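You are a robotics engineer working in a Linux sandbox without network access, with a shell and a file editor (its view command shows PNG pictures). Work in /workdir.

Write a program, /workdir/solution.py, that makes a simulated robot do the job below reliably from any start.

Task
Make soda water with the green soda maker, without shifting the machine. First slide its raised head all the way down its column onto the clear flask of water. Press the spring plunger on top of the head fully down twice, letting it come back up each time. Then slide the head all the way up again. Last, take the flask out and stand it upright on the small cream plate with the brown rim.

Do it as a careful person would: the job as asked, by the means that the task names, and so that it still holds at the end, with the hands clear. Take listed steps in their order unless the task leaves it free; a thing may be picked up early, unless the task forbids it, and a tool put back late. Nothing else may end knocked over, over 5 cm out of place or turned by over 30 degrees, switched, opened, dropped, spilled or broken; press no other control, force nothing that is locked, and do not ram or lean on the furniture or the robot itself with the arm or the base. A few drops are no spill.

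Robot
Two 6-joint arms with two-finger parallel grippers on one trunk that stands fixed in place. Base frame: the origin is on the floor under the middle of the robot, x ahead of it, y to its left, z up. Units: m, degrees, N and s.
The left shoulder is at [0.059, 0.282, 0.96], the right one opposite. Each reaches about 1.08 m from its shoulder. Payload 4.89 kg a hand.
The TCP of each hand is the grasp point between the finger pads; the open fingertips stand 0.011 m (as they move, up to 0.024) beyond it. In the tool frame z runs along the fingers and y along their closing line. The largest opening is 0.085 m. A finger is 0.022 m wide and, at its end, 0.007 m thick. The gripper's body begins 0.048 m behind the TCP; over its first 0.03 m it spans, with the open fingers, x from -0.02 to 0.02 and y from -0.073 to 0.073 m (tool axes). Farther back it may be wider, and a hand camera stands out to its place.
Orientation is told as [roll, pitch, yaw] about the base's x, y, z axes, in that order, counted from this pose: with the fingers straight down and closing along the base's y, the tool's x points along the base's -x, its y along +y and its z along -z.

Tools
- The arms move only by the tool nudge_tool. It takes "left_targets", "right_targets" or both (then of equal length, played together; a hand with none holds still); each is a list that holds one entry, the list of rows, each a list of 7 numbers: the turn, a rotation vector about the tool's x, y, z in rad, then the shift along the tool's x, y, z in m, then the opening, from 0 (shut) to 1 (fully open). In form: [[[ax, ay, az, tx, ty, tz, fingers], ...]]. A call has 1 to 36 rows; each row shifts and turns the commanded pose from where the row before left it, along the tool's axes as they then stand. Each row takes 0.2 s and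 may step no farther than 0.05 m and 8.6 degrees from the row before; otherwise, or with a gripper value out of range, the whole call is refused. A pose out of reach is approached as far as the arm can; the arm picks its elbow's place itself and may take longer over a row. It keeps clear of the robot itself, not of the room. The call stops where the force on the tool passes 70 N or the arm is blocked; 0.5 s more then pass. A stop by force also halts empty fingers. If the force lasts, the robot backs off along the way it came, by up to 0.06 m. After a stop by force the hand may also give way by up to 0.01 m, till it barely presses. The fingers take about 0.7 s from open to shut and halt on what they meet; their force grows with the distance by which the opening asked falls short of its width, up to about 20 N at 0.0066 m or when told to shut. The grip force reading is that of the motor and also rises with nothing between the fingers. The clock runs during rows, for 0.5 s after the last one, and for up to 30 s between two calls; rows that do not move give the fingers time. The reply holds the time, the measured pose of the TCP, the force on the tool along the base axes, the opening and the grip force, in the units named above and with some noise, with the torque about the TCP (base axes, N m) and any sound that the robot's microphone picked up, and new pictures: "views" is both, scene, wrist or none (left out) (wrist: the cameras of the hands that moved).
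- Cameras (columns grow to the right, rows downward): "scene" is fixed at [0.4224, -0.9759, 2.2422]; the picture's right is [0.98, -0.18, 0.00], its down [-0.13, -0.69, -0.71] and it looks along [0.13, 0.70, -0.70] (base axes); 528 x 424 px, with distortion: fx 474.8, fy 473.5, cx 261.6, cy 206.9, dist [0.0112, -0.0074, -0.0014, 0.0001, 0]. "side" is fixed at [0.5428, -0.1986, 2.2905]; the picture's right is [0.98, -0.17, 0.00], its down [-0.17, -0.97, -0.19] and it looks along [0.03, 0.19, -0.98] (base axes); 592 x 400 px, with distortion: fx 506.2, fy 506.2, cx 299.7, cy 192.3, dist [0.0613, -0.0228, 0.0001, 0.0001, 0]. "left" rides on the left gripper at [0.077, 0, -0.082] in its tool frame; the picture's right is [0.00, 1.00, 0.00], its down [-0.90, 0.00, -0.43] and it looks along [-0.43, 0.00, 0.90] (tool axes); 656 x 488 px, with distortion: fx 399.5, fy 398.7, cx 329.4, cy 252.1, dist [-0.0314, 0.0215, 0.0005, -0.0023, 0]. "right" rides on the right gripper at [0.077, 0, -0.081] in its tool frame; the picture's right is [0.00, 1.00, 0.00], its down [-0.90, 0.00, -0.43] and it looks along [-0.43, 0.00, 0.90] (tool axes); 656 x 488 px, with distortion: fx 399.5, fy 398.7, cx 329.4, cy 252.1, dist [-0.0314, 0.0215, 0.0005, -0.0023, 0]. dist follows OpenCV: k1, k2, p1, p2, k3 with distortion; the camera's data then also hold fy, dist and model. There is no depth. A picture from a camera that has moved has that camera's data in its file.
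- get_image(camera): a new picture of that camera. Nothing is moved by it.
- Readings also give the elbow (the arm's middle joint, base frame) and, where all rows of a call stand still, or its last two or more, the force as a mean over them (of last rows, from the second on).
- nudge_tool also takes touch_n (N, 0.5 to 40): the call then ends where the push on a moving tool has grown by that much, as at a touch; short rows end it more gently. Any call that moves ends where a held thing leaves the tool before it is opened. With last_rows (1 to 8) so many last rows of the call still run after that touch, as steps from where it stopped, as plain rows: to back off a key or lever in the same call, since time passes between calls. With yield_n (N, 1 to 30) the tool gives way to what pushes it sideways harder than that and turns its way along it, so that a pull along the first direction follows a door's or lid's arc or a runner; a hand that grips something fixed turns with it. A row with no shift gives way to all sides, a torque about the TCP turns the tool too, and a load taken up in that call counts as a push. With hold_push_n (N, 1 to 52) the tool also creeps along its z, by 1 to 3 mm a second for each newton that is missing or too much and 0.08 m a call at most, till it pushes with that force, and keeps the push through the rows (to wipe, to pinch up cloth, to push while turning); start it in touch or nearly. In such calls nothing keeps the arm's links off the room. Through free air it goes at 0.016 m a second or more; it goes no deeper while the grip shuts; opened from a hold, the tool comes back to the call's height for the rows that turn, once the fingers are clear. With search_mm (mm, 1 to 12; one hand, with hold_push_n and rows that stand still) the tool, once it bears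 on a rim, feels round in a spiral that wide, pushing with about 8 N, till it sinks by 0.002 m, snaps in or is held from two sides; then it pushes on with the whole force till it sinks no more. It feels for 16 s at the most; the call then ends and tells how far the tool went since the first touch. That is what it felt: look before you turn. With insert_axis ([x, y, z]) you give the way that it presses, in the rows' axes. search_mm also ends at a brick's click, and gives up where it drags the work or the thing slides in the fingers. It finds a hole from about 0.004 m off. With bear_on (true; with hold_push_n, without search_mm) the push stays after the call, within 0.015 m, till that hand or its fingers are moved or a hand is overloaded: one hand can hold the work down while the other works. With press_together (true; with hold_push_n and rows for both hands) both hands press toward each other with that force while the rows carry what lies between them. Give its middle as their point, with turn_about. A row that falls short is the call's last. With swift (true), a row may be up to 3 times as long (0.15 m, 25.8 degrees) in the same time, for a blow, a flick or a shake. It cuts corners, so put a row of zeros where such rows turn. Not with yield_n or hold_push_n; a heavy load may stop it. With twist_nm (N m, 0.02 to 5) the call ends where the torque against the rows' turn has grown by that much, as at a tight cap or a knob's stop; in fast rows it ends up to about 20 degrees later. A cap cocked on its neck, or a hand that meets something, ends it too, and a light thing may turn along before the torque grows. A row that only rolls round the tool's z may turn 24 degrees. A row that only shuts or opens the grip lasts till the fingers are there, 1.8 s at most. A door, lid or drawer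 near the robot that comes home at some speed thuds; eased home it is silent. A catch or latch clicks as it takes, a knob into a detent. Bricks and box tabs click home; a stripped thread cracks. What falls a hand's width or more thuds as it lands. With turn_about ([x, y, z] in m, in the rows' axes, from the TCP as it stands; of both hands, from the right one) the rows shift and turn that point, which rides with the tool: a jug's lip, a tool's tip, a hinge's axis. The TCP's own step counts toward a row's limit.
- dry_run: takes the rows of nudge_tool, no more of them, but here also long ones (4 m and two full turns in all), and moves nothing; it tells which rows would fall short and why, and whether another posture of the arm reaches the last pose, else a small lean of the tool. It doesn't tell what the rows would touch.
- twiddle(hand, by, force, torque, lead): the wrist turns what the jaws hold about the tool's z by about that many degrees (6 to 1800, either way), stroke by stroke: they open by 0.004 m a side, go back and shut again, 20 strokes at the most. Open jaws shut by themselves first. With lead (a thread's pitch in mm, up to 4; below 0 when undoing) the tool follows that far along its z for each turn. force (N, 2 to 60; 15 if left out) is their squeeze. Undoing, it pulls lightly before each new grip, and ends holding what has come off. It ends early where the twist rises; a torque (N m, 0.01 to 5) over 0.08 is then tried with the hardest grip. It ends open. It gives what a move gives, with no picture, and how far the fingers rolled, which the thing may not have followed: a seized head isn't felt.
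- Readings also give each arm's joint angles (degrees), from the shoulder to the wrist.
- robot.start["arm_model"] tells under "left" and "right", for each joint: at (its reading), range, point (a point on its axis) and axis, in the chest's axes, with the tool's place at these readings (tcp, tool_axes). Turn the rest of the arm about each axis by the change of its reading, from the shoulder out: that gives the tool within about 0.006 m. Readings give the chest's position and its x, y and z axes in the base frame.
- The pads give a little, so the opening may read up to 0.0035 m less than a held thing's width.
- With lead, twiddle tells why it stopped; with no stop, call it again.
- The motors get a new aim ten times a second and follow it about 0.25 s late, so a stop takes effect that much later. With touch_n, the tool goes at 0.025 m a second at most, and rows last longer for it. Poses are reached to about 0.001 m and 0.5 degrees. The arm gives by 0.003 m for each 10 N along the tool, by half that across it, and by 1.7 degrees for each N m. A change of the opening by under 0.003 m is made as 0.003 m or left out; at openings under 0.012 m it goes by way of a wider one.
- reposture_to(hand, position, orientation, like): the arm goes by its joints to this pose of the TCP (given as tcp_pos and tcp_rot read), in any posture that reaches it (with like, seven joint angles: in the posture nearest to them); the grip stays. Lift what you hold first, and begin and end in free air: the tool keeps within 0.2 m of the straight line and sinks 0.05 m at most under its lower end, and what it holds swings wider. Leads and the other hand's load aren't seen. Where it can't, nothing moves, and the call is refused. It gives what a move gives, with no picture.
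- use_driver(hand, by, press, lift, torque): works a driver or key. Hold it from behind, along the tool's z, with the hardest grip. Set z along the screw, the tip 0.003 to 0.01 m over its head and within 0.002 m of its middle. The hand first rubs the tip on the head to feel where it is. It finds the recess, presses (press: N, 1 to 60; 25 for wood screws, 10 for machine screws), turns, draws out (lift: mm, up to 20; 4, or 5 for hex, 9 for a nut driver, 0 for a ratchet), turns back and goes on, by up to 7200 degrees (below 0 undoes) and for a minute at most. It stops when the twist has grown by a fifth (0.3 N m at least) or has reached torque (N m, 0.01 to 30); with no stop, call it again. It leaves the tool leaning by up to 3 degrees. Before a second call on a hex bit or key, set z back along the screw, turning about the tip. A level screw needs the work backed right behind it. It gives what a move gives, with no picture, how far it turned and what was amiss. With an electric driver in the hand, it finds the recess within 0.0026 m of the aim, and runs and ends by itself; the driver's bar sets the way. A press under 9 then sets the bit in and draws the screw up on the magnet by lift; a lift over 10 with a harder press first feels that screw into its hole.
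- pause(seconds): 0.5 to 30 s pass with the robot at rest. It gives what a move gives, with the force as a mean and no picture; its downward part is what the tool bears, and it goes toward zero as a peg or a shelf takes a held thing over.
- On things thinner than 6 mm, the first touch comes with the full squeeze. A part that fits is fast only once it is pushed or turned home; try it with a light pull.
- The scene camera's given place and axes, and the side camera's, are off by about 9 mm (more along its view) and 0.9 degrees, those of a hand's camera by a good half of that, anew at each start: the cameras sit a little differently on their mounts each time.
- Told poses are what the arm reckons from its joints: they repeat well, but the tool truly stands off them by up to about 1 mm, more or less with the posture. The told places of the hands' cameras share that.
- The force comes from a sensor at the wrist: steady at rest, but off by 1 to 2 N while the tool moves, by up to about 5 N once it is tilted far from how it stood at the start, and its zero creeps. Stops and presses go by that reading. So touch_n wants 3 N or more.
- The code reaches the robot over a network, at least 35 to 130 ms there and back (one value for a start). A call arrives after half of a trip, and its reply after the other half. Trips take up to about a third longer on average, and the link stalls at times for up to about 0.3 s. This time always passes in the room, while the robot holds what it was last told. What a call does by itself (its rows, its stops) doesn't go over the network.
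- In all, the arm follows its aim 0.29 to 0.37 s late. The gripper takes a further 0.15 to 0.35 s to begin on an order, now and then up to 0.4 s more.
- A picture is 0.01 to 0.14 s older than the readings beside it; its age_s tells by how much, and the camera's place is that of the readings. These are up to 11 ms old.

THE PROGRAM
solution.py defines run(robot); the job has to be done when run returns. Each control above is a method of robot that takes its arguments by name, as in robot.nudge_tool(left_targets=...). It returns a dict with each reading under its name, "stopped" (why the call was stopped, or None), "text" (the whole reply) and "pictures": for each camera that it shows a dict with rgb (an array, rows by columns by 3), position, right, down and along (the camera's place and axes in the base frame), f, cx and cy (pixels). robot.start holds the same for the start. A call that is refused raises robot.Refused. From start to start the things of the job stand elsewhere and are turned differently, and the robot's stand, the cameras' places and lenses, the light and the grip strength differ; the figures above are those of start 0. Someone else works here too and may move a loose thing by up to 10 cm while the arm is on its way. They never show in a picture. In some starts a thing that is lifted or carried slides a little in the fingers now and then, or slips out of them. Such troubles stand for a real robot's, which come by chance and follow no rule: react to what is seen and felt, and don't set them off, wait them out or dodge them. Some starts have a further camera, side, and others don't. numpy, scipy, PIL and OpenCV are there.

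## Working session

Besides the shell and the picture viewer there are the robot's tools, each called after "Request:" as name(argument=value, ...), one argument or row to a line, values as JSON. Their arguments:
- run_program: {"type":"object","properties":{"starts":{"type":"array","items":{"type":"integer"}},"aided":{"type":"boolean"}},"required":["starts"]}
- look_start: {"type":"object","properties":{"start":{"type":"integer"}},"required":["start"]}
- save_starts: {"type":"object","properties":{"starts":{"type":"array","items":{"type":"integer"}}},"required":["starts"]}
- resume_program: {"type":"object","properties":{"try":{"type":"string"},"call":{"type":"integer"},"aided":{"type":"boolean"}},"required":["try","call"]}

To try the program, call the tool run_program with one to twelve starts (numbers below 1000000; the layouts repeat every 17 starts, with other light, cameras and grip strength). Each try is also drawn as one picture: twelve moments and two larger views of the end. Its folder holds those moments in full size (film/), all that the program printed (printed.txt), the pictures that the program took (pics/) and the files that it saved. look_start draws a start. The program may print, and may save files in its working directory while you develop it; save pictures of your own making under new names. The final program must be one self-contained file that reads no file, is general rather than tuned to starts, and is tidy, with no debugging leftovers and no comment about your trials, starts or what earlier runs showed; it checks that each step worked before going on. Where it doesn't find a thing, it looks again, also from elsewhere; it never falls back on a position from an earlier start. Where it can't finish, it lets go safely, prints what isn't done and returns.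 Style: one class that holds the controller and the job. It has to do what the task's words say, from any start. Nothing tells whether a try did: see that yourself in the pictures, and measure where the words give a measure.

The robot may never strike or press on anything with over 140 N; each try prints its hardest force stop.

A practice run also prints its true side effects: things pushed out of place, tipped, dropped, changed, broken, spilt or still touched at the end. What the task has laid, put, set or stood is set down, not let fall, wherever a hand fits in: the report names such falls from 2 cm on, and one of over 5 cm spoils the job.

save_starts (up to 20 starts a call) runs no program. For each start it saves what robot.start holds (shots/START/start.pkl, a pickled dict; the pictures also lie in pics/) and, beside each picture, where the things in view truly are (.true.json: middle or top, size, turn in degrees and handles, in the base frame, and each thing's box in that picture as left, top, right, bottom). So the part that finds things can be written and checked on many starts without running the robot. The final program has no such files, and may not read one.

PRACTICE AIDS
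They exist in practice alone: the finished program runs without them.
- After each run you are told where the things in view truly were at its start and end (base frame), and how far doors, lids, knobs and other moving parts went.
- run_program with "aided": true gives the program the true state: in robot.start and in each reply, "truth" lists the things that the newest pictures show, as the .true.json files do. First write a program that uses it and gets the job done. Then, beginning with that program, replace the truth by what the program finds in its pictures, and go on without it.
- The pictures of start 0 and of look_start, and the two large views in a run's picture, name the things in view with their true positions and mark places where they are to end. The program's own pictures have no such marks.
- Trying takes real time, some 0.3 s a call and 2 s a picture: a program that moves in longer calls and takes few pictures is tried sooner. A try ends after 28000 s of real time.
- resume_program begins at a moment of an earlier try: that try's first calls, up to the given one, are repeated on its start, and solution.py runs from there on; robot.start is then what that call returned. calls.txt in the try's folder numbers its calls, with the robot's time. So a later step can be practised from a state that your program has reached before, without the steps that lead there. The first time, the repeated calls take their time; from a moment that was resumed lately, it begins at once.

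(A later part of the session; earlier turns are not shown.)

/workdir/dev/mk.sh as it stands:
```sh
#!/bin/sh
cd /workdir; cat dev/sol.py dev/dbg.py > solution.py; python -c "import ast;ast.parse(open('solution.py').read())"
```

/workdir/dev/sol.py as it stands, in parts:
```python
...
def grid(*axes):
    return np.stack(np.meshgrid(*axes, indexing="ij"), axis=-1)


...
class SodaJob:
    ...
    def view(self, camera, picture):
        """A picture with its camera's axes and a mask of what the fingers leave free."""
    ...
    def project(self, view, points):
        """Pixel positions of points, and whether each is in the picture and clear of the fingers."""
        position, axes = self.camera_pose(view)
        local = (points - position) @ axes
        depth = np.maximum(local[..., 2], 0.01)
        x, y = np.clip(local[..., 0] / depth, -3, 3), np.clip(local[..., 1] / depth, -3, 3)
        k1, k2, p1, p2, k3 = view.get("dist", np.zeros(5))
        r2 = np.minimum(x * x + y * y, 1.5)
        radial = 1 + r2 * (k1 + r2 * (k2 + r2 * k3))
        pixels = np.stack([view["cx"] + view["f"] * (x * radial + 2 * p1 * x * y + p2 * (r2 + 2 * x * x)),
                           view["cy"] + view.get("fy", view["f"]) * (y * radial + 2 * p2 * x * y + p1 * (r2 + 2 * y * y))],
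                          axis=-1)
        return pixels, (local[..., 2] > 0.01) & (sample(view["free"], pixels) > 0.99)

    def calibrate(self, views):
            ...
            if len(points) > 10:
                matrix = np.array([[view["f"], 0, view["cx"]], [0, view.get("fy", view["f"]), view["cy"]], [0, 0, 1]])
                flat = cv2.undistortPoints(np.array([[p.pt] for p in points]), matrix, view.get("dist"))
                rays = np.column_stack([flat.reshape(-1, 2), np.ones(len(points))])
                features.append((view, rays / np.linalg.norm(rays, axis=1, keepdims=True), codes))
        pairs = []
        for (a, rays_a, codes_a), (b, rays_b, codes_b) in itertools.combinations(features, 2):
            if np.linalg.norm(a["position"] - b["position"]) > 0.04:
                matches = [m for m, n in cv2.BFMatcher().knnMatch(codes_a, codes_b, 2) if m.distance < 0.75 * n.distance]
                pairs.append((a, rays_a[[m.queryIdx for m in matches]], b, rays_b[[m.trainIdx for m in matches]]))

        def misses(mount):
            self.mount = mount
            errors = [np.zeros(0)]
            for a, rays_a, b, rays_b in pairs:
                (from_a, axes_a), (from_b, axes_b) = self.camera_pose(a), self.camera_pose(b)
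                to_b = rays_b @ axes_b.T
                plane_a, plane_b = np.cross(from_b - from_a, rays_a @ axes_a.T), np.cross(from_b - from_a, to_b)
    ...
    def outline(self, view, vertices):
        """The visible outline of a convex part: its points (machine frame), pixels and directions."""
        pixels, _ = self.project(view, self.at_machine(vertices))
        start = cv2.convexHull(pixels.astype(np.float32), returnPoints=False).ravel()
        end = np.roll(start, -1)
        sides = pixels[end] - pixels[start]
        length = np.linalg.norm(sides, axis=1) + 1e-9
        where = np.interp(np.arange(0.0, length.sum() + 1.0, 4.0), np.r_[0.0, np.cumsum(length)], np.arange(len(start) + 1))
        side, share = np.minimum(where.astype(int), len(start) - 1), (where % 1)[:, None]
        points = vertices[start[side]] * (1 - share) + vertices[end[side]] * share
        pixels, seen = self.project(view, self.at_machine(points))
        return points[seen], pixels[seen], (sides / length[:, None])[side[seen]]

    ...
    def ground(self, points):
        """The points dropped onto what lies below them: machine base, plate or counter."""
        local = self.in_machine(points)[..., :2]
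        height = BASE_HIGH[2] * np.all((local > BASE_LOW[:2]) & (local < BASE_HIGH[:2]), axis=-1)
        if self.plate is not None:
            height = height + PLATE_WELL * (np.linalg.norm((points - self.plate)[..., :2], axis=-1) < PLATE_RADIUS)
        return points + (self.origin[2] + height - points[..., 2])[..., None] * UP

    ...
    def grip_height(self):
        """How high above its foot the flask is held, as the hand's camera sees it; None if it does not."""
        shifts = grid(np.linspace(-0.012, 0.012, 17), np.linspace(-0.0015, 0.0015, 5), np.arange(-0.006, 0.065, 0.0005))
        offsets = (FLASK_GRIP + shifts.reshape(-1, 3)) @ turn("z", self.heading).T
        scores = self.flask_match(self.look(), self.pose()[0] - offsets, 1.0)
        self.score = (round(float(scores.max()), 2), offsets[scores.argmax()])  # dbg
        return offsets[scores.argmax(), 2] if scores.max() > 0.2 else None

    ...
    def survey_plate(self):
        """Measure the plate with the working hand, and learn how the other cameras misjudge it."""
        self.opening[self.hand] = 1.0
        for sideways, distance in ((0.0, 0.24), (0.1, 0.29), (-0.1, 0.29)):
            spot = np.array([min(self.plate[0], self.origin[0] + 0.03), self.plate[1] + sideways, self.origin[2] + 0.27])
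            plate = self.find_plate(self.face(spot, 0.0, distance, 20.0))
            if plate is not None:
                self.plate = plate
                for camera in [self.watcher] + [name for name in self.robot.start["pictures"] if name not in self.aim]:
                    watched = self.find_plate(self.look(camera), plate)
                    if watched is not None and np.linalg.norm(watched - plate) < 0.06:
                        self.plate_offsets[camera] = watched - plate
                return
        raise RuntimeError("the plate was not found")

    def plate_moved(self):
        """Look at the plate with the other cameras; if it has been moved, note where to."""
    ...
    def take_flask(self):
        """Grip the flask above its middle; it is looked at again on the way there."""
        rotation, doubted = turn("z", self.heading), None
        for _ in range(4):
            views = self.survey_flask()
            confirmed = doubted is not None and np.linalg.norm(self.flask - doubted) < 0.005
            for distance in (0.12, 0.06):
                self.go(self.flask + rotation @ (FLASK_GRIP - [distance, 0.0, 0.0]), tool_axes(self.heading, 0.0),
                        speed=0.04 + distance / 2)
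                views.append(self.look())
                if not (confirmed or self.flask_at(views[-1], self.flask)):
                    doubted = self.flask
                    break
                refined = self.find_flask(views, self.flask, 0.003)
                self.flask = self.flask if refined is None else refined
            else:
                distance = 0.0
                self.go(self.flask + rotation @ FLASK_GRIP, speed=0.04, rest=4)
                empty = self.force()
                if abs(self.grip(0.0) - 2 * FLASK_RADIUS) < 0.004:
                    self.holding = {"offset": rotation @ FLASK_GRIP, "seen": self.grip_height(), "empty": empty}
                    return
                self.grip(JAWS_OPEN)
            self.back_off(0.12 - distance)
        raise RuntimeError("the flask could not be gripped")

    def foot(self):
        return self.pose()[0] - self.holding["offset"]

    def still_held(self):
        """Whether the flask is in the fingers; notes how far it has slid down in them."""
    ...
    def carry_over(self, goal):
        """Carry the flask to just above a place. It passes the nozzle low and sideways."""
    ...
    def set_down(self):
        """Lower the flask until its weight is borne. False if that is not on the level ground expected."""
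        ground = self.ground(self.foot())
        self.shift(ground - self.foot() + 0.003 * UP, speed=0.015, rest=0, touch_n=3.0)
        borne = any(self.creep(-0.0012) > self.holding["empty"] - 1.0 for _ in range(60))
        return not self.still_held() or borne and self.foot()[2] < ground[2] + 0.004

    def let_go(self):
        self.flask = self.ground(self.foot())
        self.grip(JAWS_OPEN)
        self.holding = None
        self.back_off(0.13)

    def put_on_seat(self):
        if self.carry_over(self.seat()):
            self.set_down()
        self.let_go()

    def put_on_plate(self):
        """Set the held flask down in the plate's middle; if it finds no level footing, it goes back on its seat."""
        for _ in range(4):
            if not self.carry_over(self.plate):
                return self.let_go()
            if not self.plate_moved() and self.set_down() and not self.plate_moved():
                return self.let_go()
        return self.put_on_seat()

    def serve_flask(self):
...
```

Request:
run_program(
  starts=[3,4,1,6],
  aided=true,
)

```text
start 3: the program ran to its end; ended at 230 s after 125 calls; force stops 0; side effects: none; picture: runs/016_start3/film.png
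truly, at the start (base frame, m): soda maker head middle [0.712, 0.01, 1.336], slid to 0.1584 (shut 0.0, open 0.16); soda maker plunger middle [0.693, 0.01, 1.39], slid to -0.0 (shut 0.0, open 0.012); soda flask middle [0.668, 0.01, 1.023], turned 0.0 degrees; side plate middle [0.641, -0.194, 0.922], turned 70.0 degrees; espresso beaker middle [0.67, 0.22, 0.953], turned 0.0 degrees; mug middle [0.684, 0.412, 0.958], turned 40.0 degrees; water jug middle [0.68, -0.5, 0.982], turned 90.0 degrees; kettle switch middle [0.813, 0.263, 0.948], turned to 0.0 degrees (shut 0.0, open 14.0); kettle lid middle [0.911, 0.315, 1.125], turned to -0.0 degrees (shut 0.0, open 82.0); soda maker middle [0.723, 0.01, 1.125], turned -90.0 degrees; descaler drawer middle [0.875, -0.313, 1.46], slid to 0.0 (shut 0.0, open 0.16); coffee filter drawer middle [0.875, 0.213, 1.46], slid to 0.0 (shut 0.0, open 0.16)
truly, at the end (base frame, m): soda maker head middle [0.712, 0.01, 1.337], slid to 0.1599 (shut 0.0, open 0.16); soda maker plunger middle [0.693, 0.01, 1.391], slid to -0.0 (shut 0.0, open 0.012); soda flask middle [0.637, -0.194, 1.01], turned 1.0 degrees; side plate middle [0.641, -0.194, 0.922], turned 70.0 degrees; soda maker middle [0.723, 0.01, 1.125], turned -90.0 degrees; water jug middle [0.68, -0.5, 0.982], turned 90.0 degrees; tea strainer drawer middle [0.756, -0.245, 0.764], slid to 0.0 (shut 0.0, open 0.369); frother button middle [0.843, -0.052, 0.937], slid to -0.0 (shut 0.0, open 0.003); espresso beaker middle [0.67, 0.22, 0.953], turned 0.0 degrees; mug middle [0.684, 0.412, 0.958], turned 40.0 degrees; frother jug middle [0.91, -0.04, 1.015], turned -90.0 degrees; milk frother middle [0.91, -0.04, 0.935], turned -90.0 degrees
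truly, parts that move: soda maker head slides from 0 (shut) to 160 (open) mm: 158.4 at the start, -0 to 160 on the way, 159.9 at the end; soda maker plunger slides from 0 (shut) to 12 (open) mm: -0 at the start, -0 to 12 on the way, -0 at the end; kettle switch turns from 0 (shut) to 14 (open) degrees: 0 at the start, 0 to 0 on the way, 0 at the end; kettle lid turns from 0 (shut) to 82 (open) degrees: -0 at the start, -0 to -0 on the way, -0 at the end; descaler drawer slides from 0 (shut) to 160 (open) mm: 0 at the start, 0 to 0 on the way, 0 at the end; coffee filter drawer slides from 0 (shut) to 160 (open) mm: 0 at the start, 0 to 0 on the way, 0 at the end; paper straw drawer slides from 0 (shut) to 160 (open) mm: 0 at the start, 0 to 0 on the way, 0 at the end; frother button slides from 0 (shut) to 3 (open) mm: -0 at the start, -0 to -0 on the way, -0 at the end
scenario abort
Stopped: forced. Not done: standing the flask on the plate, seeing that the head is still up.

start 4: the program ran to its end; ended at 291 s after 186 calls; force stops 0; side effects: none; picture: runs/016_start4/film.png
truly, at the start (base frame, m): soda maker head middle [0.712, -0.04, 1.336], slid to 0.1584 (shut 0.0, open 0.16); soda maker plunger middle [0.693, -0.04, 1.39], slid to -0.0 (shut 0.0, open 0.012); soda flask middle [0.668, -0.04, 1.023], turned 0.0 degrees; side plate middle [0.68, -0.268, 0.922], turned 150.0 degrees; mug middle [0.684, 0.362, 0.958], turned 40.0 degrees; espresso beaker middle [0.67, 0.17, 0.953], turned 0.0 degrees; soda maker middle [0.723, -0.04, 1.125], turned -90.0 degrees; water jug middle [0.68, -0.55, 0.982], turned 90.0 degrees; kettle lid middle [0.911, 0.265, 1.125], turned to -0.0 degrees (shut 0.0, open 82.0); kettle switch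 middle [0.813, 0.213, 0.948], turned to 0.0 degrees (shut 0.0, open 14.0); descaler drawer middle [0.875, -0.363, 1.46], slid to 0.0 (shut 0.0, open 0.16); coffee filter drawer middle [0.875, 0.163, 1.46], slid to 0.0 (shut 0.0, open 0.16)
truly, at the end (base frame, m): soda maker head middle [0.712, -0.04, 1.337], slid to 0.1599 (shut 0.0, open 0.16); soda maker plunger middle [0.692, -0.041, 1.391], slid to -0.0 (shut 0.0, open 0.012); soda flask middle [0.678, -0.267, 1.01], turned 2.0 degrees; side plate middle [0.68, -0.268, 0.922], turned 150.0 degrees; espresso beaker middle [0.67, 0.17, 0.953], turned 0.0 degrees; soda maker middle [0.722, -0.04, 1.125], turned -90.0 degrees; mug middle [0.684, 0.362, 0.958], turned 40.0 degrees
truly, parts that move: soda maker head slides from 0 (shut) to 160 (open) mm: 158.4 at the start, 0 to 160 on the way, 159.9 at the end; soda maker plunger slides from 0 (shut) to 12 (open) mm: -0 at the start, -0 to 12 on the way, -0 at the end; kettle lid turns from 0 (shut) to 82 (open) degrees: -0 at the start, -0 to -0 on the way, -0 at the end; kettle switch turns from 0 (shut) to 14 (open) degrees: 0 at the start, 0 to 0 on the way, 0 at the end; descaler drawer slides from 0 (shut) to 160 (open) mm: 0 at the start, 0 to 0 on the way, 0 at the end; coffee filter drawer slides from 0 (shut) to 160 (open) mm: 0 at the start, 0 to 0 on the way, 0 at the end; paper straw drawer slides from 0 (shut) to 160 (open) mm: 0 at the start, 0 to 0 on the way, 0 at the end; frother button slides from 0 (shut) to 3 (open) mm: -0 at the start, -0 to -0 on the way, -0 at the end
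scenario relook
The soda water is made and stands on the plate.

start 1: the program ran to its end; ended at 392 s after 229 calls; force stops 0; side effects: none; picture: runs/016_start1/film.png
truly, at the start (base frame, m): soda maker head middle [0.712, -0.04, 1.336], slid to 0.1584 (shut 0.0, open 0.16); soda maker plunger middle [0.693, -0.04, 1.39], slid to -0.0 (shut 0.0, open 0.012); soda flask middle [0.668, -0.04, 1.023], turned 0.0 degrees; side plate middle [0.697, -0.279, 0.922], turned -18.0 degrees; mug middle [0.684, 0.362, 0.958], turned 40.0 degrees; espresso beaker middle [0.67, 0.17, 0.953], turned 0.0 degrees; soda maker middle [0.723, -0.04, 1.125], turned -90.0 degrees; water jug middle [0.68, -0.55, 0.982], turned 90.0 degrees; kettle lid middle [0.911, 0.265, 1.125], turned to -0.0 degrees (shut 0.0, open 82.0); kettle switch middle [0.813, 0.213, 0.948], turned to 0.0 degrees (shut 0.0, open 14.0); descaler drawer middle [0.875, -0.363, 1.46], slid to 0.0 (shut 0.0, open 0.16); coffee filter drawer middle [0.875, 0.163, 1.46], slid to 0.0 (shut 0.0, open 0.16)
truly, at the end (base frame, m): soda maker head middle [0.711, -0.04, 1.337], slid to 0.1599 (shut 0.0, open 0.16); soda maker plunger middle [0.692, -0.04, 1.391], slid to -0.0 (shut 0.0, open 0.012); soda flask middle [0.698, -0.277, 1.01], turned -1.0 degrees; side plate middle [0.697, -0.279, 0.922], turned -18.0 degrees; soda maker middle [0.722, -0.04, 1.125], turned -90.0 degrees; espresso beaker middle [0.67, 0.17, 0.953], turned 0.0 degrees; mug middle [0.684, 0.362, 0.958], turned 40.0 degrees
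truly, parts that move: soda maker head slides from 0 (shut) to 160 (open) mm: 158.4 at the start, -0 to 160 on the way, 159.9 at the end; soda maker plunger slides from 0 (shut) to 12 (open) mm: -0 at the start, -0 to 12 on the way, -0 at the end; kettle lid turns from 0 (shut) to 82 (open) degrees: -0 at the start, -0 to -0 on the way, -0 at the end; kettle switch turns from 0 (shut) to 14 (open) degrees: 0 at the start, 0 to 0 on the way, 0 at the end; descaler drawer slides from 0 (shut) to 160 (open) mm: 0 at the start, 0 to 0 on the way, 0 at the end; coffee filter drawer slides from 0 (shut) to 160 (open) mm: 0 at the start, 0 to 0 on the way, 0 at the end; paper straw drawer slides from 0 (shut) to 160 (open) mm: 0 at the start, 0 to 0 on the way, 0 at the end; frother button slides from 0 (shut) to 3 (open) mm: -0 at the start, -0 to -0 on the way, -0 at the end
scenario retry
The soda water is made and stands on the plate.

start 6: the program ran to its end; ended at 220 s after 120 calls; force stops 0; side effects: none; picture: runs/016_start6/film.png
truly, at the start (base frame, m): soda maker head middle [0.762, 0.01, 1.336], slid to 0.1584 (shut 0.0, open 0.16); soda maker plunger middle [0.743, 0.01, 1.39], slid to -0.0 (shut 0.0, open 0.012); soda flask middle [0.718, 0.01, 1.023], turned 0.0 degrees; side plate middle [0.729, -0.192, 0.922], turned 180.0 degrees; espresso beaker middle [0.72, 0.22, 0.953], turned 0.0 degrees; mug middle [0.734, 0.412, 0.958], turned 40.0 degrees; water jug middle [0.73, -0.5, 0.982], turned 90.0 degrees
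truly, at the end (base frame, m): soda maker head middle [0.761, 0.01, 1.337], slid to 0.1599 (shut 0.0, open 0.16); soda maker plunger middle [0.742, 0.01, 1.391], slid to -0.0 (shut 0.0, open 0.012); soda flask middle [0.716, 0.011, 1.023], turned -1.0 degrees; side plate middle [0.729, -0.192, 0.922], turned 180.0 degrees; espresso beaker middle [0.72, 0.22, 0.953], turned 0.0 degrees; soda maker middle [0.772, 0.01, 1.125], turned -90.0 degrees
truly, parts that move: soda maker head slides from 0 (shut) to 160 (open) mm: 158.4 at the start, -0 to 160 on the way, 159.9 at the end; soda maker plunger slides from 0 (shut) to 12 (open) mm: -0 at the start, -0 to 12 on the way, -0 at the end; paper straw drawer slides from 0 (shut) to 160 (open) mm: 0 at the start, 0 to 0 on the way, 0 at the end; coffee filter drawer slides from 0 (shut) to 160 (open) mm: 0 at the start, 0 to 0 on the way, 0 at the end; descaler drawer slides from 0 (shut) to 160 (open) mm: 0 at the start, 0 to 0 on the way, 0 at the end; frother button slides from 0 (shut) to 3 (open) mm: -0 at the start, -0 to -0 on the way, -0 at the end; kettle switch turns from 0 (shut) to 14 (open) degrees: 0 at the start, 0 to 0 on the way, 0 at the end; kettle lid turns from 0 (shut) to 82 (open) degrees: -0 at the start, -0 to -0 on the way, -0 at the end
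scenario left
The soda water is made and stands on the plate.
```

```bash
cd /workdir && python dev/summ.py 016 | cut -c1-170; python - <<'EOF'
s=open('dev/sol.py').read()
def rep(a,b,n=1):
    global s
    assert s.count(a)==n,(a,s.count(a))
    s=s.replace(a,b)
rep('''            if not self.carry_over(self.plate):
                return self.let_go()
            if not self.plate_moved() and self.set_down() and not self.plate_moved():
                return self.let_go()
        return self.put_on_seat()
''','''            slipped_out = not self.carry_over(self.plate)
            if slipped_out or (not self.plate_moved() and self.set_down() and not self.plate_moved()):
                self.let_go()
                return
        self.put_on_seat()
''')
rep("return not self.still_held() or borne and self.foot()[2] < ground[2] + 0.004","return not self.still_held() or (borne and self.foot()[2] < ground[2] + 0.004)")
rep('"""Lower the flask until its weight is borne. False if that is not on the level ground expected."""',
    '"""Lower the flask until its weight is borne. False if it is still held and not on the level expected."""')
rep('''        pixels = np.stack([view["cx"] + view["f"] * (x * radial + 2 * p1 * x * y + p2 * (r2 + 2 * x * x)),
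                           view["cy"] + view.get("fy", view["f"]) * (y * radial + 2 * p2 * x * y + p1 * (r2 + 2 * y * y))],
                          axis=-1)
''','''        column = view["cx"] + view["f"] * (x * radial + 2 * p1 * x * y + p2 * (r2 + 2 * x * x))
        row = view["cy"] + view.get("fy", view["f"]) * (y * radial + 2 * p2 * x * y + p1 * (r2 + 2 * y * y))
        pixels = np.stack([column, row], axis=-1)
''')
rep('''                matches = [m for m, n in cv2.BFMatcher().knnMatch(codes_a, codes_b, 2) if m.distance < 0.75 * n.distance]
''','''                nearest = cv2.BFMatcher().knnMatch(codes_a, codes_b, 2)
                matches = [first for first, second in nearest if first.distance < 0.75 * second.distance]
''')
rep('''        where = np.interp(np.arange(0.0, length.sum() + 1.0, 4.0), np.r_[0.0, np.cumsum(length)], np.arange(len(start) + 1))
''','''        corners = np.r_[0.0, np.cumsum(length)]
        where = np.interp(np.arange(0.0, corners[-1] + 1.0, 4.0), corners, np.arange(len(corners)))
''')
rep('''        shifts = grid(np.linspace(-0.012, 0.012, 17), np.linspace(-0.0015, 0.0015, 5), np.arange(-0.006, 0.065, 0.0005))
''','''        shifts = grid(np.linspace(-12, 12, 17), np.linspace(-1.5, 1.5, 5), np.arange(-6, 65, 0.5)) / 1000
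''')
rep('''        for sideways, distance in ((0.0, 0.24), (0.1, 0.29), (-0.1, 0.29)):
            spot = np.array([min(self.plate[0], self.origin[0] + 0.03), self.plate[1] + sideways, self.origin[2] + 0.27])
''','''        ahead = min(self.plate[0], self.origin[0] + 0.03)
        for sideways, distance in ((0.0, 0.24), (0.1, 0.29), (-0.1, 0.29)):
            spot = np.array([ahead, self.plate[1] + sideways, self.origin[2] + 0.27])
''')
rep('''        """Grip the flask above its middle; it is looked at again on the way there."""''',
'''        """Grip the flask above its middle.

        It is looked at again on the way there. A doubtful look sends the hand back for a new survey,
        which counts for more if it finds the flask on the same spot."""''')
open('dev/sol.py','w').write(s)
EOF
grep -v '# dbg$' dev/sol.py > solution.py; python - <<'EOF'
import ast,re
s=open('/workdir/solution.py').read(); t=ast.parse(s)
names=[n.id for a in t.body if isinstance(a,ast.Assign) for x in a.targets for n in ast.walk(x) if isinstance(n,ast.Name)]+[f.name for f in ast.walk(t) if isinstance(f,ast.FunctionDef)]
print('unused',[n for n in names if len(re.findall(r'\b'+n+r'\b',s))<2])
print('long',[(i+1,len(l)) for i,l in enumerate(s.split('\n')) if len(l)>120]); print(len(s.split('\n')),'lines')
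print([l for l in s.split('\n') if re.search(r'dbg|self\.score\b|truth|open\(|pickle',l)])
EOF
python -m pyflakes solution.py 2>&1 | head; grep -n "#" solution.py | cut -c1-150 | grep -v -- "-----"
```

```text
016_start1 cal [256, 213, 191, 185] [ 2.2  1.  -0.6] h0.3 mip 0.09 fl 0.58 hand 0.38 pl l/sc 0.31 0.42 | n 4 4 1 3 0 stops 0 clk 2 slide 1 platemv 0  
016_start3 cal [286] [ 0.6  0.9 -0.8] h0.1 mip 0.55 fl 0.60 hand 0.50 pl l/sc 0.46 0.45 | n 1 2 1 1 0 stops 0 clk 2 slide 1 platemv 0  
016_start4 cal [1093, 2292, 3929] [ 0.7  0.9 -1.3] h0.1 mip 0.53 fl 0.56 hand 0.43 pl l/sc 0.35 0.49 | n 1 2 1 2 0 stops 0 clk 2 slide 1 platemv 0  
016_start6 cal [319] [1.7 0.6 1.2] h0.0 mip 0.65 fl 0.64 hand 0.55 pl l/sc 0.14 - | n 1 2 1 2 1 stops 0 clk 2 slide 1 platemv 0  
unused ['__init__']
long []
806 lines
[]
python3.13: No module named pyflakes
18:NEAREST_AHEAD = 0.46                           # nearer than this, a level hand meets the robot's own body
19:MOUNT_PLAY = np.repeat([0.006, 0.009], 3)      # how far a hand's camera may sit off its told pose, m and rad
21:# The machine's own frame: origin on the counter under the nozzle, x to its back, z up.
22:# Parts of the head are given with the head all the way down.
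34:PRESS_DIP = 10.0                               # the fingers' slope on the plunger, degrees
35:PRESS_TIP = np.array([0.030, 0.0, -0.015])     # the plunger's top, from the TCP, at first touch
36:FLASK_GRIP = np.array([-0.004, 0.0, 0.122])    # the TCP, from the middle of the flask's foot
37:CARRY_LOW = BASE_HIGH[2] + 0.010               # the carried flask's foot under the nozzle ...
38:CARRY_HIGH = PLATE_HEIGHT + 0.010              # ... and elsewhere
39:NOZZLE_CLEAR = 0.06                            # this far sideways the flask is clear of the nozzle
108:        self.mount = np.zeros(6)         # shift and turn of the working hand's camera on its mount
110:        self.lift = HEAD_TRAVEL          # how high the head stands on its column
112:        self.plate_offsets = {}          # what each watching camera misjudges the plate by
```

Request:
run_program(
  starts=[2003,2004,2005,2006,2007,2008,2009,2010,2011],
)

```text
start 2003: the program ran to its end; ended at 235 s after 138 calls; force stops 0; side effects: none; picture: runs/017_start2003/film.png
truly, at the start (base frame, m): soda maker head middle [0.762, 0.01, 1.336], slid to 0.1584 (shut 0.0, open 0.16); soda maker plunger middle [0.743, 0.01, 1.39], slid to -0.0 (shut 0.0, open 0.012); soda flask middle [0.718, 0.01, 1.023], turned 0.0 degrees; side plate middle [0.719, -0.238, 0.922], turned 42.0 degrees; espresso beaker middle [0.72, 0.22, 0.953], turned 0.0 degrees; mug middle [0.734, 0.412, 0.958], turned 40.0 degrees; water jug middle [0.73, -0.5, 0.982], turned 90.0 degrees
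truly, at the end (base frame, m): soda maker head middle [0.762, 0.01, 1.337], slid to 0.1599 (shut 0.0, open 0.16); soda maker plunger middle [0.743, 0.01, 1.391], slid to -0.0 (shut 0.0, open 0.012); soda flask middle [0.716, -0.238, 1.01], turned 0.0 degrees; side plate middle [0.719, -0.238, 0.922], turned 42.0 degrees; espresso beaker middle [0.72, 0.22, 0.953], turned 0.0 degrees; soda maker middle [0.773, 0.01, 1.125], turned -90.0 degrees; mug middle [0.734, 0.412, 0.958], turned 40.0 degrees; coffee filter drawer middle [0.925, 0.213, 1.46], slid to 0.0 (shut 0.0, open 0.16)
truly, parts that move: soda maker head slides from 0 (shut) to 160 (open) mm: 158.4 at the start, -0 to 160 on the way, 159.9 at the end; soda maker plunger slides from 0 (shut) to 12 (open) mm: -0 at the start, -0 to 12 on the way, -0 at the end; coffee filter drawer slides from 0 (shut) to 160 (open) mm: 0 at the start, 0 to 0 on the way, 0 at the end; paper straw drawer slides from 0 (shut) to 160 (open) mm: 0 at the start, 0 to 0 on the way, 0 at the end; descaler drawer slides from 0 (shut) to 160 (open) mm: 0 at the start, 0 to 0 on the way, 0 at the end; kettle switch turns from 0 (shut) to 14 (open) degrees: 0 at the start, 0 to 0 on the way, 0 at the end; kettle lid turns from 0 (shut) to 82 (open) degrees: -0 at the start, -0 to -0 on the way, -0 at the end; frother button slides from 0 (shut) to 3 (open) mm: -0 at the start, -0 to -0 on the way, -0 at the end
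The soda water is made and stands on the plate.

start 2004: the program ran to its end; ended at 258 s after 142 calls; force stops 0; side effects: none; picture: runs/017_start2004/film.png
truly, at the start (base frame, m): soda maker head middle [0.812, -0.04, 1.336], slid to 0.1584 (shut 0.0, open 0.16); soda maker plunger middle [0.793, -0.04, 1.39], slid to -0.0 (shut 0.0, open 0.012); soda flask middle [0.768, -0.04, 1.023], turned 0.0 degrees; side plate middle [0.744, -0.321, 0.922], turned -114.0 degrees; mug middle [0.784, 0.362, 0.958], turned 40.0 degrees; espresso beaker middle [0.77, 0.17, 0.953], turned 0.0 degrees
truly, at the end (base frame, m): soda maker head middle [0.811, -0.04, 1.337], slid to 0.1599 (shut 0.0, open 0.16); soda maker plunger middle [0.792, -0.04, 1.391], slid to -0.0 (shut 0.0, open 0.012); soda flask middle [0.743, -0.322, 1.01], turned -1.0 degrees; side plate middle [0.744, -0.321, 0.922], turned -114.0 degrees; espresso beaker middle [0.77, 0.17, 0.953], turned 0.0 degrees; mug middle [0.784, 0.362, 0.958], turned 40.0 degrees; soda maker middle [0.822, -0.04, 1.125], turned -90.0 degrees
truly, parts that move: soda maker head slides from 0 (shut) to 160 (open) mm: 158.4 at the start, -0 to 160 on the way, 159.9 at the end; soda maker plunger slides from 0 (shut) to 12 (open) mm: -0 at the start, -0 to 12 on the way, -0 at the end; paper straw drawer slides from 0 (shut) to 160 (open) mm: 0 at the start, 0 to 0 on the way, 0 at the end; coffee filter drawer slides from 0 (shut) to 160 (open) mm: 0 at the start, 0 to 0 on the way, 0 at the end; descaler drawer slides from 0 (shut) to 160 (open) mm: 0 at the start, 0 to 0 on the way, 0 at the end; kettle switch turns from 0 (shut) to 14 (open) degrees: 0 at the start, 0 to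 0 on the way, 0 at the end; kettle lid turns from 0 (shut) to 82 (open) degrees: -0 at the start, -0 to -0 on the way, -0 at the end; frother button slides from 0 (shut) to 3 (open) mm: -0 at the start, -0 to -0 on the way, -0 at the end
The soda water is made and stands on the plate.

start 2005: the program ran to its end; ended at 239 s after 139 calls; force stops 0; side effects: none; picture: runs/017_start2005/film.png
truly, at the start (base frame, m): soda maker head middle [0.762, 0.01, 1.336], slid to 0.1584 (shut 0.0, open 0.16); soda maker plunger middle [0.743, 0.01, 1.39], slid to -0.0 (shut 0.0, open 0.012); soda flask middle [0.718, 0.01, 1.023], turned 0.0 degrees; side plate middle [0.779, -0.253, 0.922], turned 98.0 degrees; espresso beaker middle [0.72, 0.22, 0.953], turned 0.0 degrees; mug middle [0.734, 0.412, 0.958], turned 40.0 degrees; water jug middle [0.73, -0.5, 0.982], turned 90.0 degrees
truly, at the end (base frame, m): soda maker head middle [0.762, 0.01, 1.337], slid to 0.1599 (shut 0.0, open 0.16); soda maker plunger middle [0.743, 0.01, 1.391], slid to -0.0 (shut 0.0, open 0.012); soda flask middle [0.778, -0.251, 1.01], turned 1.0 degrees; side plate middle [0.779, -0.253, 0.922], turned 98.0 degrees; espresso beaker middle [0.72, 0.22, 0.953], turned 0.0 degrees; mug middle [0.734, 0.412, 0.958], turned 40.0 degrees; soda maker middle [0.773, 0.01, 1.125], turned -90.0 degrees
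truly, parts that move: soda maker head slides from 0 (shut) to 160 (open) mm: 158.4 at the start, -0 to 160 on the way, 159.9 at the end; soda maker plunger slides from 0 (shut) to 12 (open) mm: -0 at the start, -0 to 12 on the way, -0 at the end; paper straw drawer slides from 0 (shut) to 160 (open) mm: 0 at the start, 0 to 0 on the way, 0 at the end; coffee filter drawer slides from 0 (shut) to 160 (open) mm: 0 at the start, 0 to 0 on the way, 0 at the end; descaler drawer slides from 0 (shut) to 160 (open) mm: 0 at the start, 0 to 0 on the way, 0 at the end; kettle switch turns from 0 (shut) to 14 (open) degrees: 0 at the start, 0 to 0 on the way, 0 at the end; kettle lid turns from 0 (shut) to 82 (open) degrees: -0 at the start, -0 to -0 on the way, -0 at the end; frother button slides from 0 (shut) to 3 (open) mm: -0 at the start, -0 to -0 on the way, -0 at the end
The soda water is made and stands on the plate.

start 2006: the program ran to its end; ended at 242 s after 137 calls; force stops 0; side effects: none; picture: runs/017_start2006/film.png
truly, at the start (base frame, m): soda maker head middle [0.762, 0.01, 1.336], slid to 0.1584 (shut 0.0, open 0.16); soda maker plunger middle [0.743, 0.01, 1.39], slid to -0.0 (shut 0.0, open 0.012); soda flask middle [0.718, 0.01, 1.023], turned 0.0 degrees; side plate middle [0.706, -0.23, 0.922], turned -146.0 degrees; espresso beaker middle [0.72, 0.22, 0.953], turned 0.0 degrees; mug middle [0.734, 0.412, 0.958], turned 40.0 degrees; water jug middle [0.73, -0.5, 0.982], turned 90.0 degrees
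truly, at the end (base frame, m): soda maker head middle [0.762, 0.01, 1.337], slid to 0.1599 (shut 0.0, open 0.16); soda maker plunger middle [0.743, 0.01, 1.391], slid to -0.0 (shut 0.0, open 0.012); soda flask middle [0.703, -0.229, 1.01], turned -1.0 degrees; side plate middle [0.706, -0.23, 0.922], turned -145.0 degrees; espresso beaker middle [0.72, 0.22, 0.953], turned 0.0 degrees; mug middle [0.734, 0.412, 0.958], turned 40.0 degrees; soda maker middle [0.773, 0.01, 1.125], turned -90.0 degrees; coffee filter drawer middle [0.925, 0.213, 1.46], slid to 0.0 (shut 0.0, open 0.16)
truly, parts that move: soda maker head slides from 0 (shut) to 160 (open) mm: 158.4 at the start, -0 to 160 on the way, 159.9 at the end; soda maker plunger slides from 0 (shut) to 12 (open) mm: -0 at the start, -0 to 12 on the way, -0 at the end; coffee filter drawer slides from 0 (shut) to 160 (open) mm: 0 at the start, 0 to 0 on the way, 0 at the end; paper straw drawer slides from 0 (shut) to 160 (open) mm: 0 at the start, 0 to 0 on the way, 0 at the end; descaler drawer slides from 0 (shut) to 160 (open) mm: 0 at the start, 0 to 0 on the way, 0 at the end; kettle switch turns from 0 (shut) to 14 (open) degrees: 0 at the start, 0 to 0 on the way, 0 at the end; kettle lid turns from 0 (shut) to 82 (open) degrees: -0 at the start, -0 to -0 on the way, -0 at the end; frother button slides from 0 (shut) to 3 (open) mm: -0 at the start, -0 to -0 on the way, -0 at the end
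The soda water is made and stands on the plate.

start 2007: the program ran to its end; ended at 250 s after 139 calls; force stops 0; side effects: none; picture: runs/017_start2007/film.png
truly, at the start (base frame, m): soda maker head middle [0.712, -0.04, 1.336], slid to 0.1584 (shut 0.0, open 0.16); soda maker plunger middle [0.693, -0.04, 1.39], slid to -0.0 (shut 0.0, open 0.012); soda flask middle [0.668, -0.04, 1.023], turned 0.0 degrees; side plate middle [0.697, -0.279, 0.922], turned -18.0 degrees; mug middle [0.684, 0.362, 0.958], turned 40.0 degrees; espresso beaker middle [0.67, 0.17, 0.953], turned 0.0 degrees; soda maker middle [0.723, -0.04, 1.125], turned -90.0 degrees; water jug middle [0.68, -0.55, 0.982], turned 90.0 degrees; kettle lid middle [0.911, 0.265, 1.125], turned to -0.0 degrees (shut 0.0, open 82.0); kettle switch middle [0.813, 0.213, 0.948], turned to 0.0 degrees (shut 0.0, open 14.0); descaler drawer middle [0.875, -0.363, 1.46], slid to 0.0 (shut 0.0, open 0.16); coffee filter drawer middle [0.875, 0.163, 1.46], slid to 0.0 (shut 0.0, open 0.16)
truly, at the end (base frame, m): soda maker head middle [0.711, -0.04, 1.337], slid to 0.1599 (shut 0.0, open 0.16); soda maker plunger middle [0.692, -0.04, 1.391], slid to -0.0 (shut 0.0, open 0.012); soda flask middle [0.695, -0.277, 1.01], turned 1.0 degrees; side plate middle [0.697, -0.279, 0.922], turned -18.0 degrees; espresso beaker middle [0.67, 0.17, 0.953], turned 0.0 degrees; soda maker middle [0.722, -0.04, 1.125], turned -90.0 degrees; mug middle [0.684, 0.362, 0.958], turned 40.0 degrees; coffee filter drawer middle [0.875, 0.163, 1.46], slid to 0.0 (shut 0.0, open 0.16)
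truly, parts that move: soda maker head slides from 0 (shut) to 160 (open) mm: 158.4 at the start, -0 to 160 on the way, 159.9 at the end; soda maker plunger slides from 0 (shut) to 12 (open) mm: -0 at the start, -0 to 12 on the way, -0 at the end; kettle lid turns from 0 (shut) to 82 (open) degrees: -0 at the start, -0 to -0 on the way, -0 at the end; kettle switch turns from 0 (shut) to 14 (open) degrees: 0 at the start, 0 to 0 on the way, 0 at the end; descaler drawer slides from 0 (shut) to 160 (open) mm: 0 at the start, 0 to 0 on the way, 0 at the end; coffee filter drawer slides from 0 (shut) to 160 (open) mm: 0 at the start, 0 to 0 on the way, 0 at the end; paper straw drawer slides from 0 (shut) to 160 (open) mm: 0 at the start, 0 to 0 on the way, 0 at the end; frother button slides from 0 (shut) to 3 (open) mm: -0 at the start, -0 to -0 on the way, -0 at the end
The soda water is made and stands on the plate.

start 2008: the program ran to its end; ended at 248 s after 140 calls; force stops 0; side effects: none; picture: runs/017_start2008/film.png
truly, at the start (base frame, m): soda maker head middle [0.712, 0.01, 1.336], slid to 0.1584 (shut 0.0, open 0.16); soda maker plunger middle [0.693, 0.01, 1.39], slid to -0.0 (shut 0.0, open 0.012); soda flask middle [0.668, 0.01, 1.023], turned 0.0 degrees; side plate middle [0.727, -0.258, 0.922], turned 37.0 degrees; espresso beaker middle [0.67, 0.22, 0.953], turned 0.0 degrees; mug middle [0.684, 0.412, 0.958], turned 40.0 degrees; water jug middle [0.68, -0.5, 0.982], turned 90.0 degrees; kettle switch middle [0.813, 0.263, 0.948], turned to 0.0 degrees (shut 0.0, open 14.0); kettle lid middle [0.911, 0.315, 1.125], turned to -0.0 degrees (shut 0.0, open 82.0); soda maker middle [0.723, 0.01, 1.125], turned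 -90.0 degrees; descaler drawer middle [0.875, -0.313, 1.46], slid to 0.0 (shut 0.0, open 0.16); coffee filter drawer middle [0.875, 0.213, 1.46], slid to 0.0 (shut 0.0, open 0.16)
truly, at the end (base frame, m): soda maker head middle [0.711, 0.01, 1.337], slid to 0.1599 (shut 0.0, open 0.16); soda maker plunger middle [0.692, 0.01, 1.391], slid to -0.0 (shut 0.0, open 0.012); soda flask middle [0.726, -0.258, 1.01], turned -1.0 degrees; side plate middle [0.727, -0.258, 0.922], turned 37.0 degrees; soda maker middle [0.722, 0.01, 1.125], turned -90.0 degrees; espresso beaker middle [0.67, 0.22, 0.953], turned 0.0 degrees; mug middle [0.684, 0.412, 0.958], turned 40.0 degrees
truly, parts that move: soda maker head slides from 0 (shut) to 160 (open) mm: 158.4 at the start, -0 to 160 on the way, 159.9 at the end; soda maker plunger slides from 0 (shut) to 12 (open) mm: -0 at the start, -0 to 12 on the way, -0 at the end; kettle switch turns from 0 (shut) to 14 (open) degrees: 0 at the start, 0 to 0 on the way, 0 at the end; kettle lid turns from 0 (shut) to 82 (open) degrees: -0 at the start, -0 to -0 on the way, -0 at the end; descaler drawer slides from 0 (shut) to 160 (open) mm: 0 at the start, 0 to 0 on the way, 0 at the end; coffee filter drawer slides from 0 (shut) to 160 (open) mm: 0 at the start, 0 to 0 on the way, 0 at the end; paper straw drawer slides from 0 (shut) to 160 (open) mm: 0 at the start, 0 to 0 on the way, 0 at the end; frother button slides from 0 (shut) to 3 (open) mm: -0 at the start, -0 to -0 on the way, -0 at the end
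The soda water is made and stands on the plate.

start 2009: the program ran to its end; ended at 234 s after 137 calls; force stops 0; side effects: none; picture: runs/017_start2009/film.png
truly, at the start (base frame, m): soda maker head middle [0.712, 0.01, 1.336], slid to 0.1584 (shut 0.0, open 0.16); soda maker plunger middle [0.693, 0.01, 1.39], slid to -0.0 (shut 0.0, open 0.012); soda flask middle [0.668, 0.01, 1.023], turned 0.0 degrees; side plate middle [0.641, -0.194, 0.922], turned 70.0 degrees; espresso beaker middle [0.67, 0.22, 0.953], turned 0.0 degrees; mug middle [0.684, 0.412, 0.958], turned 40.0 degrees; water jug middle [0.68, -0.5, 0.982], turned 90.0 degrees; kettle switch middle [0.813, 0.263, 0.948], turned to 0.0 degrees (shut 0.0, open 14.0); kettle lid middle [0.911, 0.315, 1.125], turned to -0.0 degrees (shut 0.0, open 82.0); soda maker middle [0.723, 0.01, 1.125], turned -90.0 degrees; descaler drawer middle [0.875, -0.313, 1.46], slid to 0.0 (shut 0.0, open 0.16); coffee filter drawer middle [0.875, 0.213, 1.46], slid to 0.0 (shut 0.0, open 0.16)
truly, at the end (base frame, m): soda maker head middle [0.712, 0.01, 1.337], slid to 0.1599 (shut 0.0, open 0.16); soda maker plunger middle [0.693, 0.01, 1.391], slid to -0.0 (shut 0.0, open 0.012); soda flask middle [0.639, -0.193, 1.01], turned 0.0 degrees; side plate middle [0.641, -0.194, 0.922], turned 70.0 degrees; espresso beaker middle [0.67, 0.22, 0.953], turned 0.0 degrees; soda maker middle [0.723, 0.01, 1.125], turned -90.0 degrees; mug middle [0.684, 0.412, 0.958], turned 40.0 degrees
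truly, parts that move: soda maker head slides from 0 (shut) to 160 (open) mm: 158.4 at the start, -0 to 160 on the way, 159.9 at the end; soda maker plunger slides from 0 (shut) to 12 (open) mm: -0 at the start, -0 to 12 on the way, -0 at the end; kettle switch turns from 0 (shut) to 14 (open) degrees: 0 at the start, 0 to 0 on the way, 0 at the end; kettle lid turns from 0 (shut) to 82 (open) degrees: -0 at the start, -0 to -0 on the way, -0 at the end; descaler drawer slides from 0 (shut) to 160 (open) mm: 0 at the start, 0 to 0 on the way, 0 at the end; coffee filter drawer slides from 0 (shut) to 160 (open) mm: 0 at the start, 0 to 0 on the way, 0 at the end; paper straw drawer slides from 0 (shut) to 160 (open) mm: 0 at the start, 0 to 0 on the way, 0 at the end; frother button slides from 0 (shut) to 3 (open) mm: -0 at the start, -0 to -0 on the way, -0 at the end
The soda water is made and stands on the plate.

start 2010: the program ran to its end; ended at 227 s after 136 calls; force stops 0; side effects: none; picture: runs/017_start2010/film.png
truly, at the start (base frame, m): soda maker head middle [0.712, -0.04, 1.336], slid to 0.1584 (shut 0.0, open 0.16); soda maker plunger middle [0.693, -0.04, 1.39], slid to -0.0 (shut 0.0, open 0.012); soda flask middle [0.668, -0.04, 1.023], turned 0.0 degrees; side plate middle [0.68, -0.268, 0.922], turned 150.0 degrees; mug middle [0.684, 0.362, 0.958], turned 40.0 degrees; espresso beaker middle [0.67, 0.17, 0.953], turned 0.0 degrees; soda maker middle [0.723, -0.04, 1.125], turned -90.0 degrees; water jug middle [0.68, -0.55, 0.982], turned 90.0 degrees; kettle lid middle [0.911, 0.265, 1.125], turned to -0.0 degrees (shut 0.0, open 82.0); kettle switch middle [0.813, 0.213, 0.948], turned to 0.0 degrees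 (shut 0.0, open 14.0); descaler drawer middle [0.875, -0.363, 1.46], slid to 0.0 (shut 0.0, open 0.16); coffee filter drawer middle [0.875, 0.163, 1.46], slid to 0.0 (shut 0.0, open 0.16)
truly, at the end (base frame, m): soda maker head middle [0.711, -0.04, 1.337], slid to 0.1599 (shut 0.0, open 0.16); soda maker plunger middle [0.692, -0.04, 1.391], slid to -0.0 (shut 0.0, open 0.012); soda flask middle [0.678, -0.267, 1.01], turned 1.0 degrees; side plate middle [0.68, -0.268, 0.922], turned 150.0 degrees; soda maker middle [0.722, -0.04, 1.125], turned -90.0 degrees; espresso beaker middle [0.67, 0.17, 0.953], turned 0.0 degrees
truly, parts that move: soda maker head slides from 0 (shut) to 160 (open) mm: 158.4 at the start, -0 to 160 on the way, 159.9 at the end; soda maker plunger slides from 0 (shut) to 12 (open) mm: -0 at the start, -0 to 12 on the way, -0 at the end; kettle lid turns from 0 (shut) to 82 (open) degrees: -0 at the start, -0 to -0 on the way, -0 at the end; kettle switch turns from 0 (shut) to 14 (open) degrees: 0 at the start, 0 to 0 on the way, 0 at the end; descaler drawer slides from 0 (shut) to 160 (open) mm: 0 at the start, 0 to 0 on the way, 0 at the end; coffee filter drawer slides from 0 (shut) to 160 (open) mm: 0 at the start, 0 to 0 on the way, 0 at the end; paper straw drawer slides from 0 (shut) to 160 (open) mm: 0 at the start, 0 to 0 on the way, 0 at the end; frother button slides from 0 (shut) to 3 (open) mm: -0 at the start, -0 to -0 on the way, -0 at the end
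The soda water is made and stands on the plate.

start 2011: the program ran to its end; ended at 234 s after 139 calls; force stops 0; side effects: none; picture: runs/017_start2011/film.png
truly, at the start (base frame, m): soda maker head middle [0.762, 0.01, 1.336], slid to 0.1584 (shut 0.0, open 0.16); soda maker plunger middle [0.743, 0.01, 1.39], slid to -0.0 (shut 0.0, open 0.012); soda flask middle [0.718, 0.01, 1.023], turned 0.0 degrees; side plate middle [0.743, -0.234, 0.922], turned 164.0 degrees; espresso beaker middle [0.72, 0.22, 0.953], turned 0.0 degrees; mug middle [0.734, 0.412, 0.958], turned 40.0 degrees; water jug middle [0.73, -0.5, 0.982], turned 90.0 degrees
truly, at the end (base frame, m): soda maker head middle [0.762, 0.01, 1.337], slid to 0.1599 (shut 0.0, open 0.16); soda maker plunger middle [0.743, 0.01, 1.391], slid to -0.0 (shut 0.0, open 0.012); soda flask middle [0.74, -0.235, 1.01], turned 0.0 degrees; side plate middle [0.743, -0.234, 0.922], turned 164.0 degrees; espresso beaker middle [0.72, 0.22, 0.953], turned 0.0 degrees; mug middle [0.734, 0.412, 0.958], turned 40.0 degrees; soda maker middle [0.773, 0.01, 1.125], turned -90.0 degrees; coffee filter packet middle [0.921, 0.279, 1.448], turned -94.0 degrees
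truly, parts that move: soda maker head slides from 0 (shut) to 160 (open) mm: 158.4 at the start, -0 to 160 on the way, 159.9 at the end; soda maker plunger slides from 0 (shut) to 12 (open) mm: -0 at the start, -0 to 12 on the way, -0 at the end; paper straw drawer slides from 0 (shut) to 160 (open) mm: 0 at the start, 0 to 0 on the way, 0 at the end; coffee filter drawer slides from 0 (shut) to 160 (open) mm: 0 at the start, 0 to 0 on the way, 0 at the end; descaler drawer slides from 0 (shut) to 160 (open) mm: 0 at the start, 0 to 0 on the way, 0 at the end; frother button slides from 0 (shut) to 3 (open) mm: -0 at the start, -0 to -0 on the way, -0 at the end; kettle switch turns from 0 (shut) to 14 (open) degrees: 0 at the start, 0 to 0 on the way, 0 at the end; kettle lid turns from 0 (shut) to 82 (open) degrees: -0 at the start, -0 to -0 on the way, -0 at the end
The soda water is made and stands on the plate.
```

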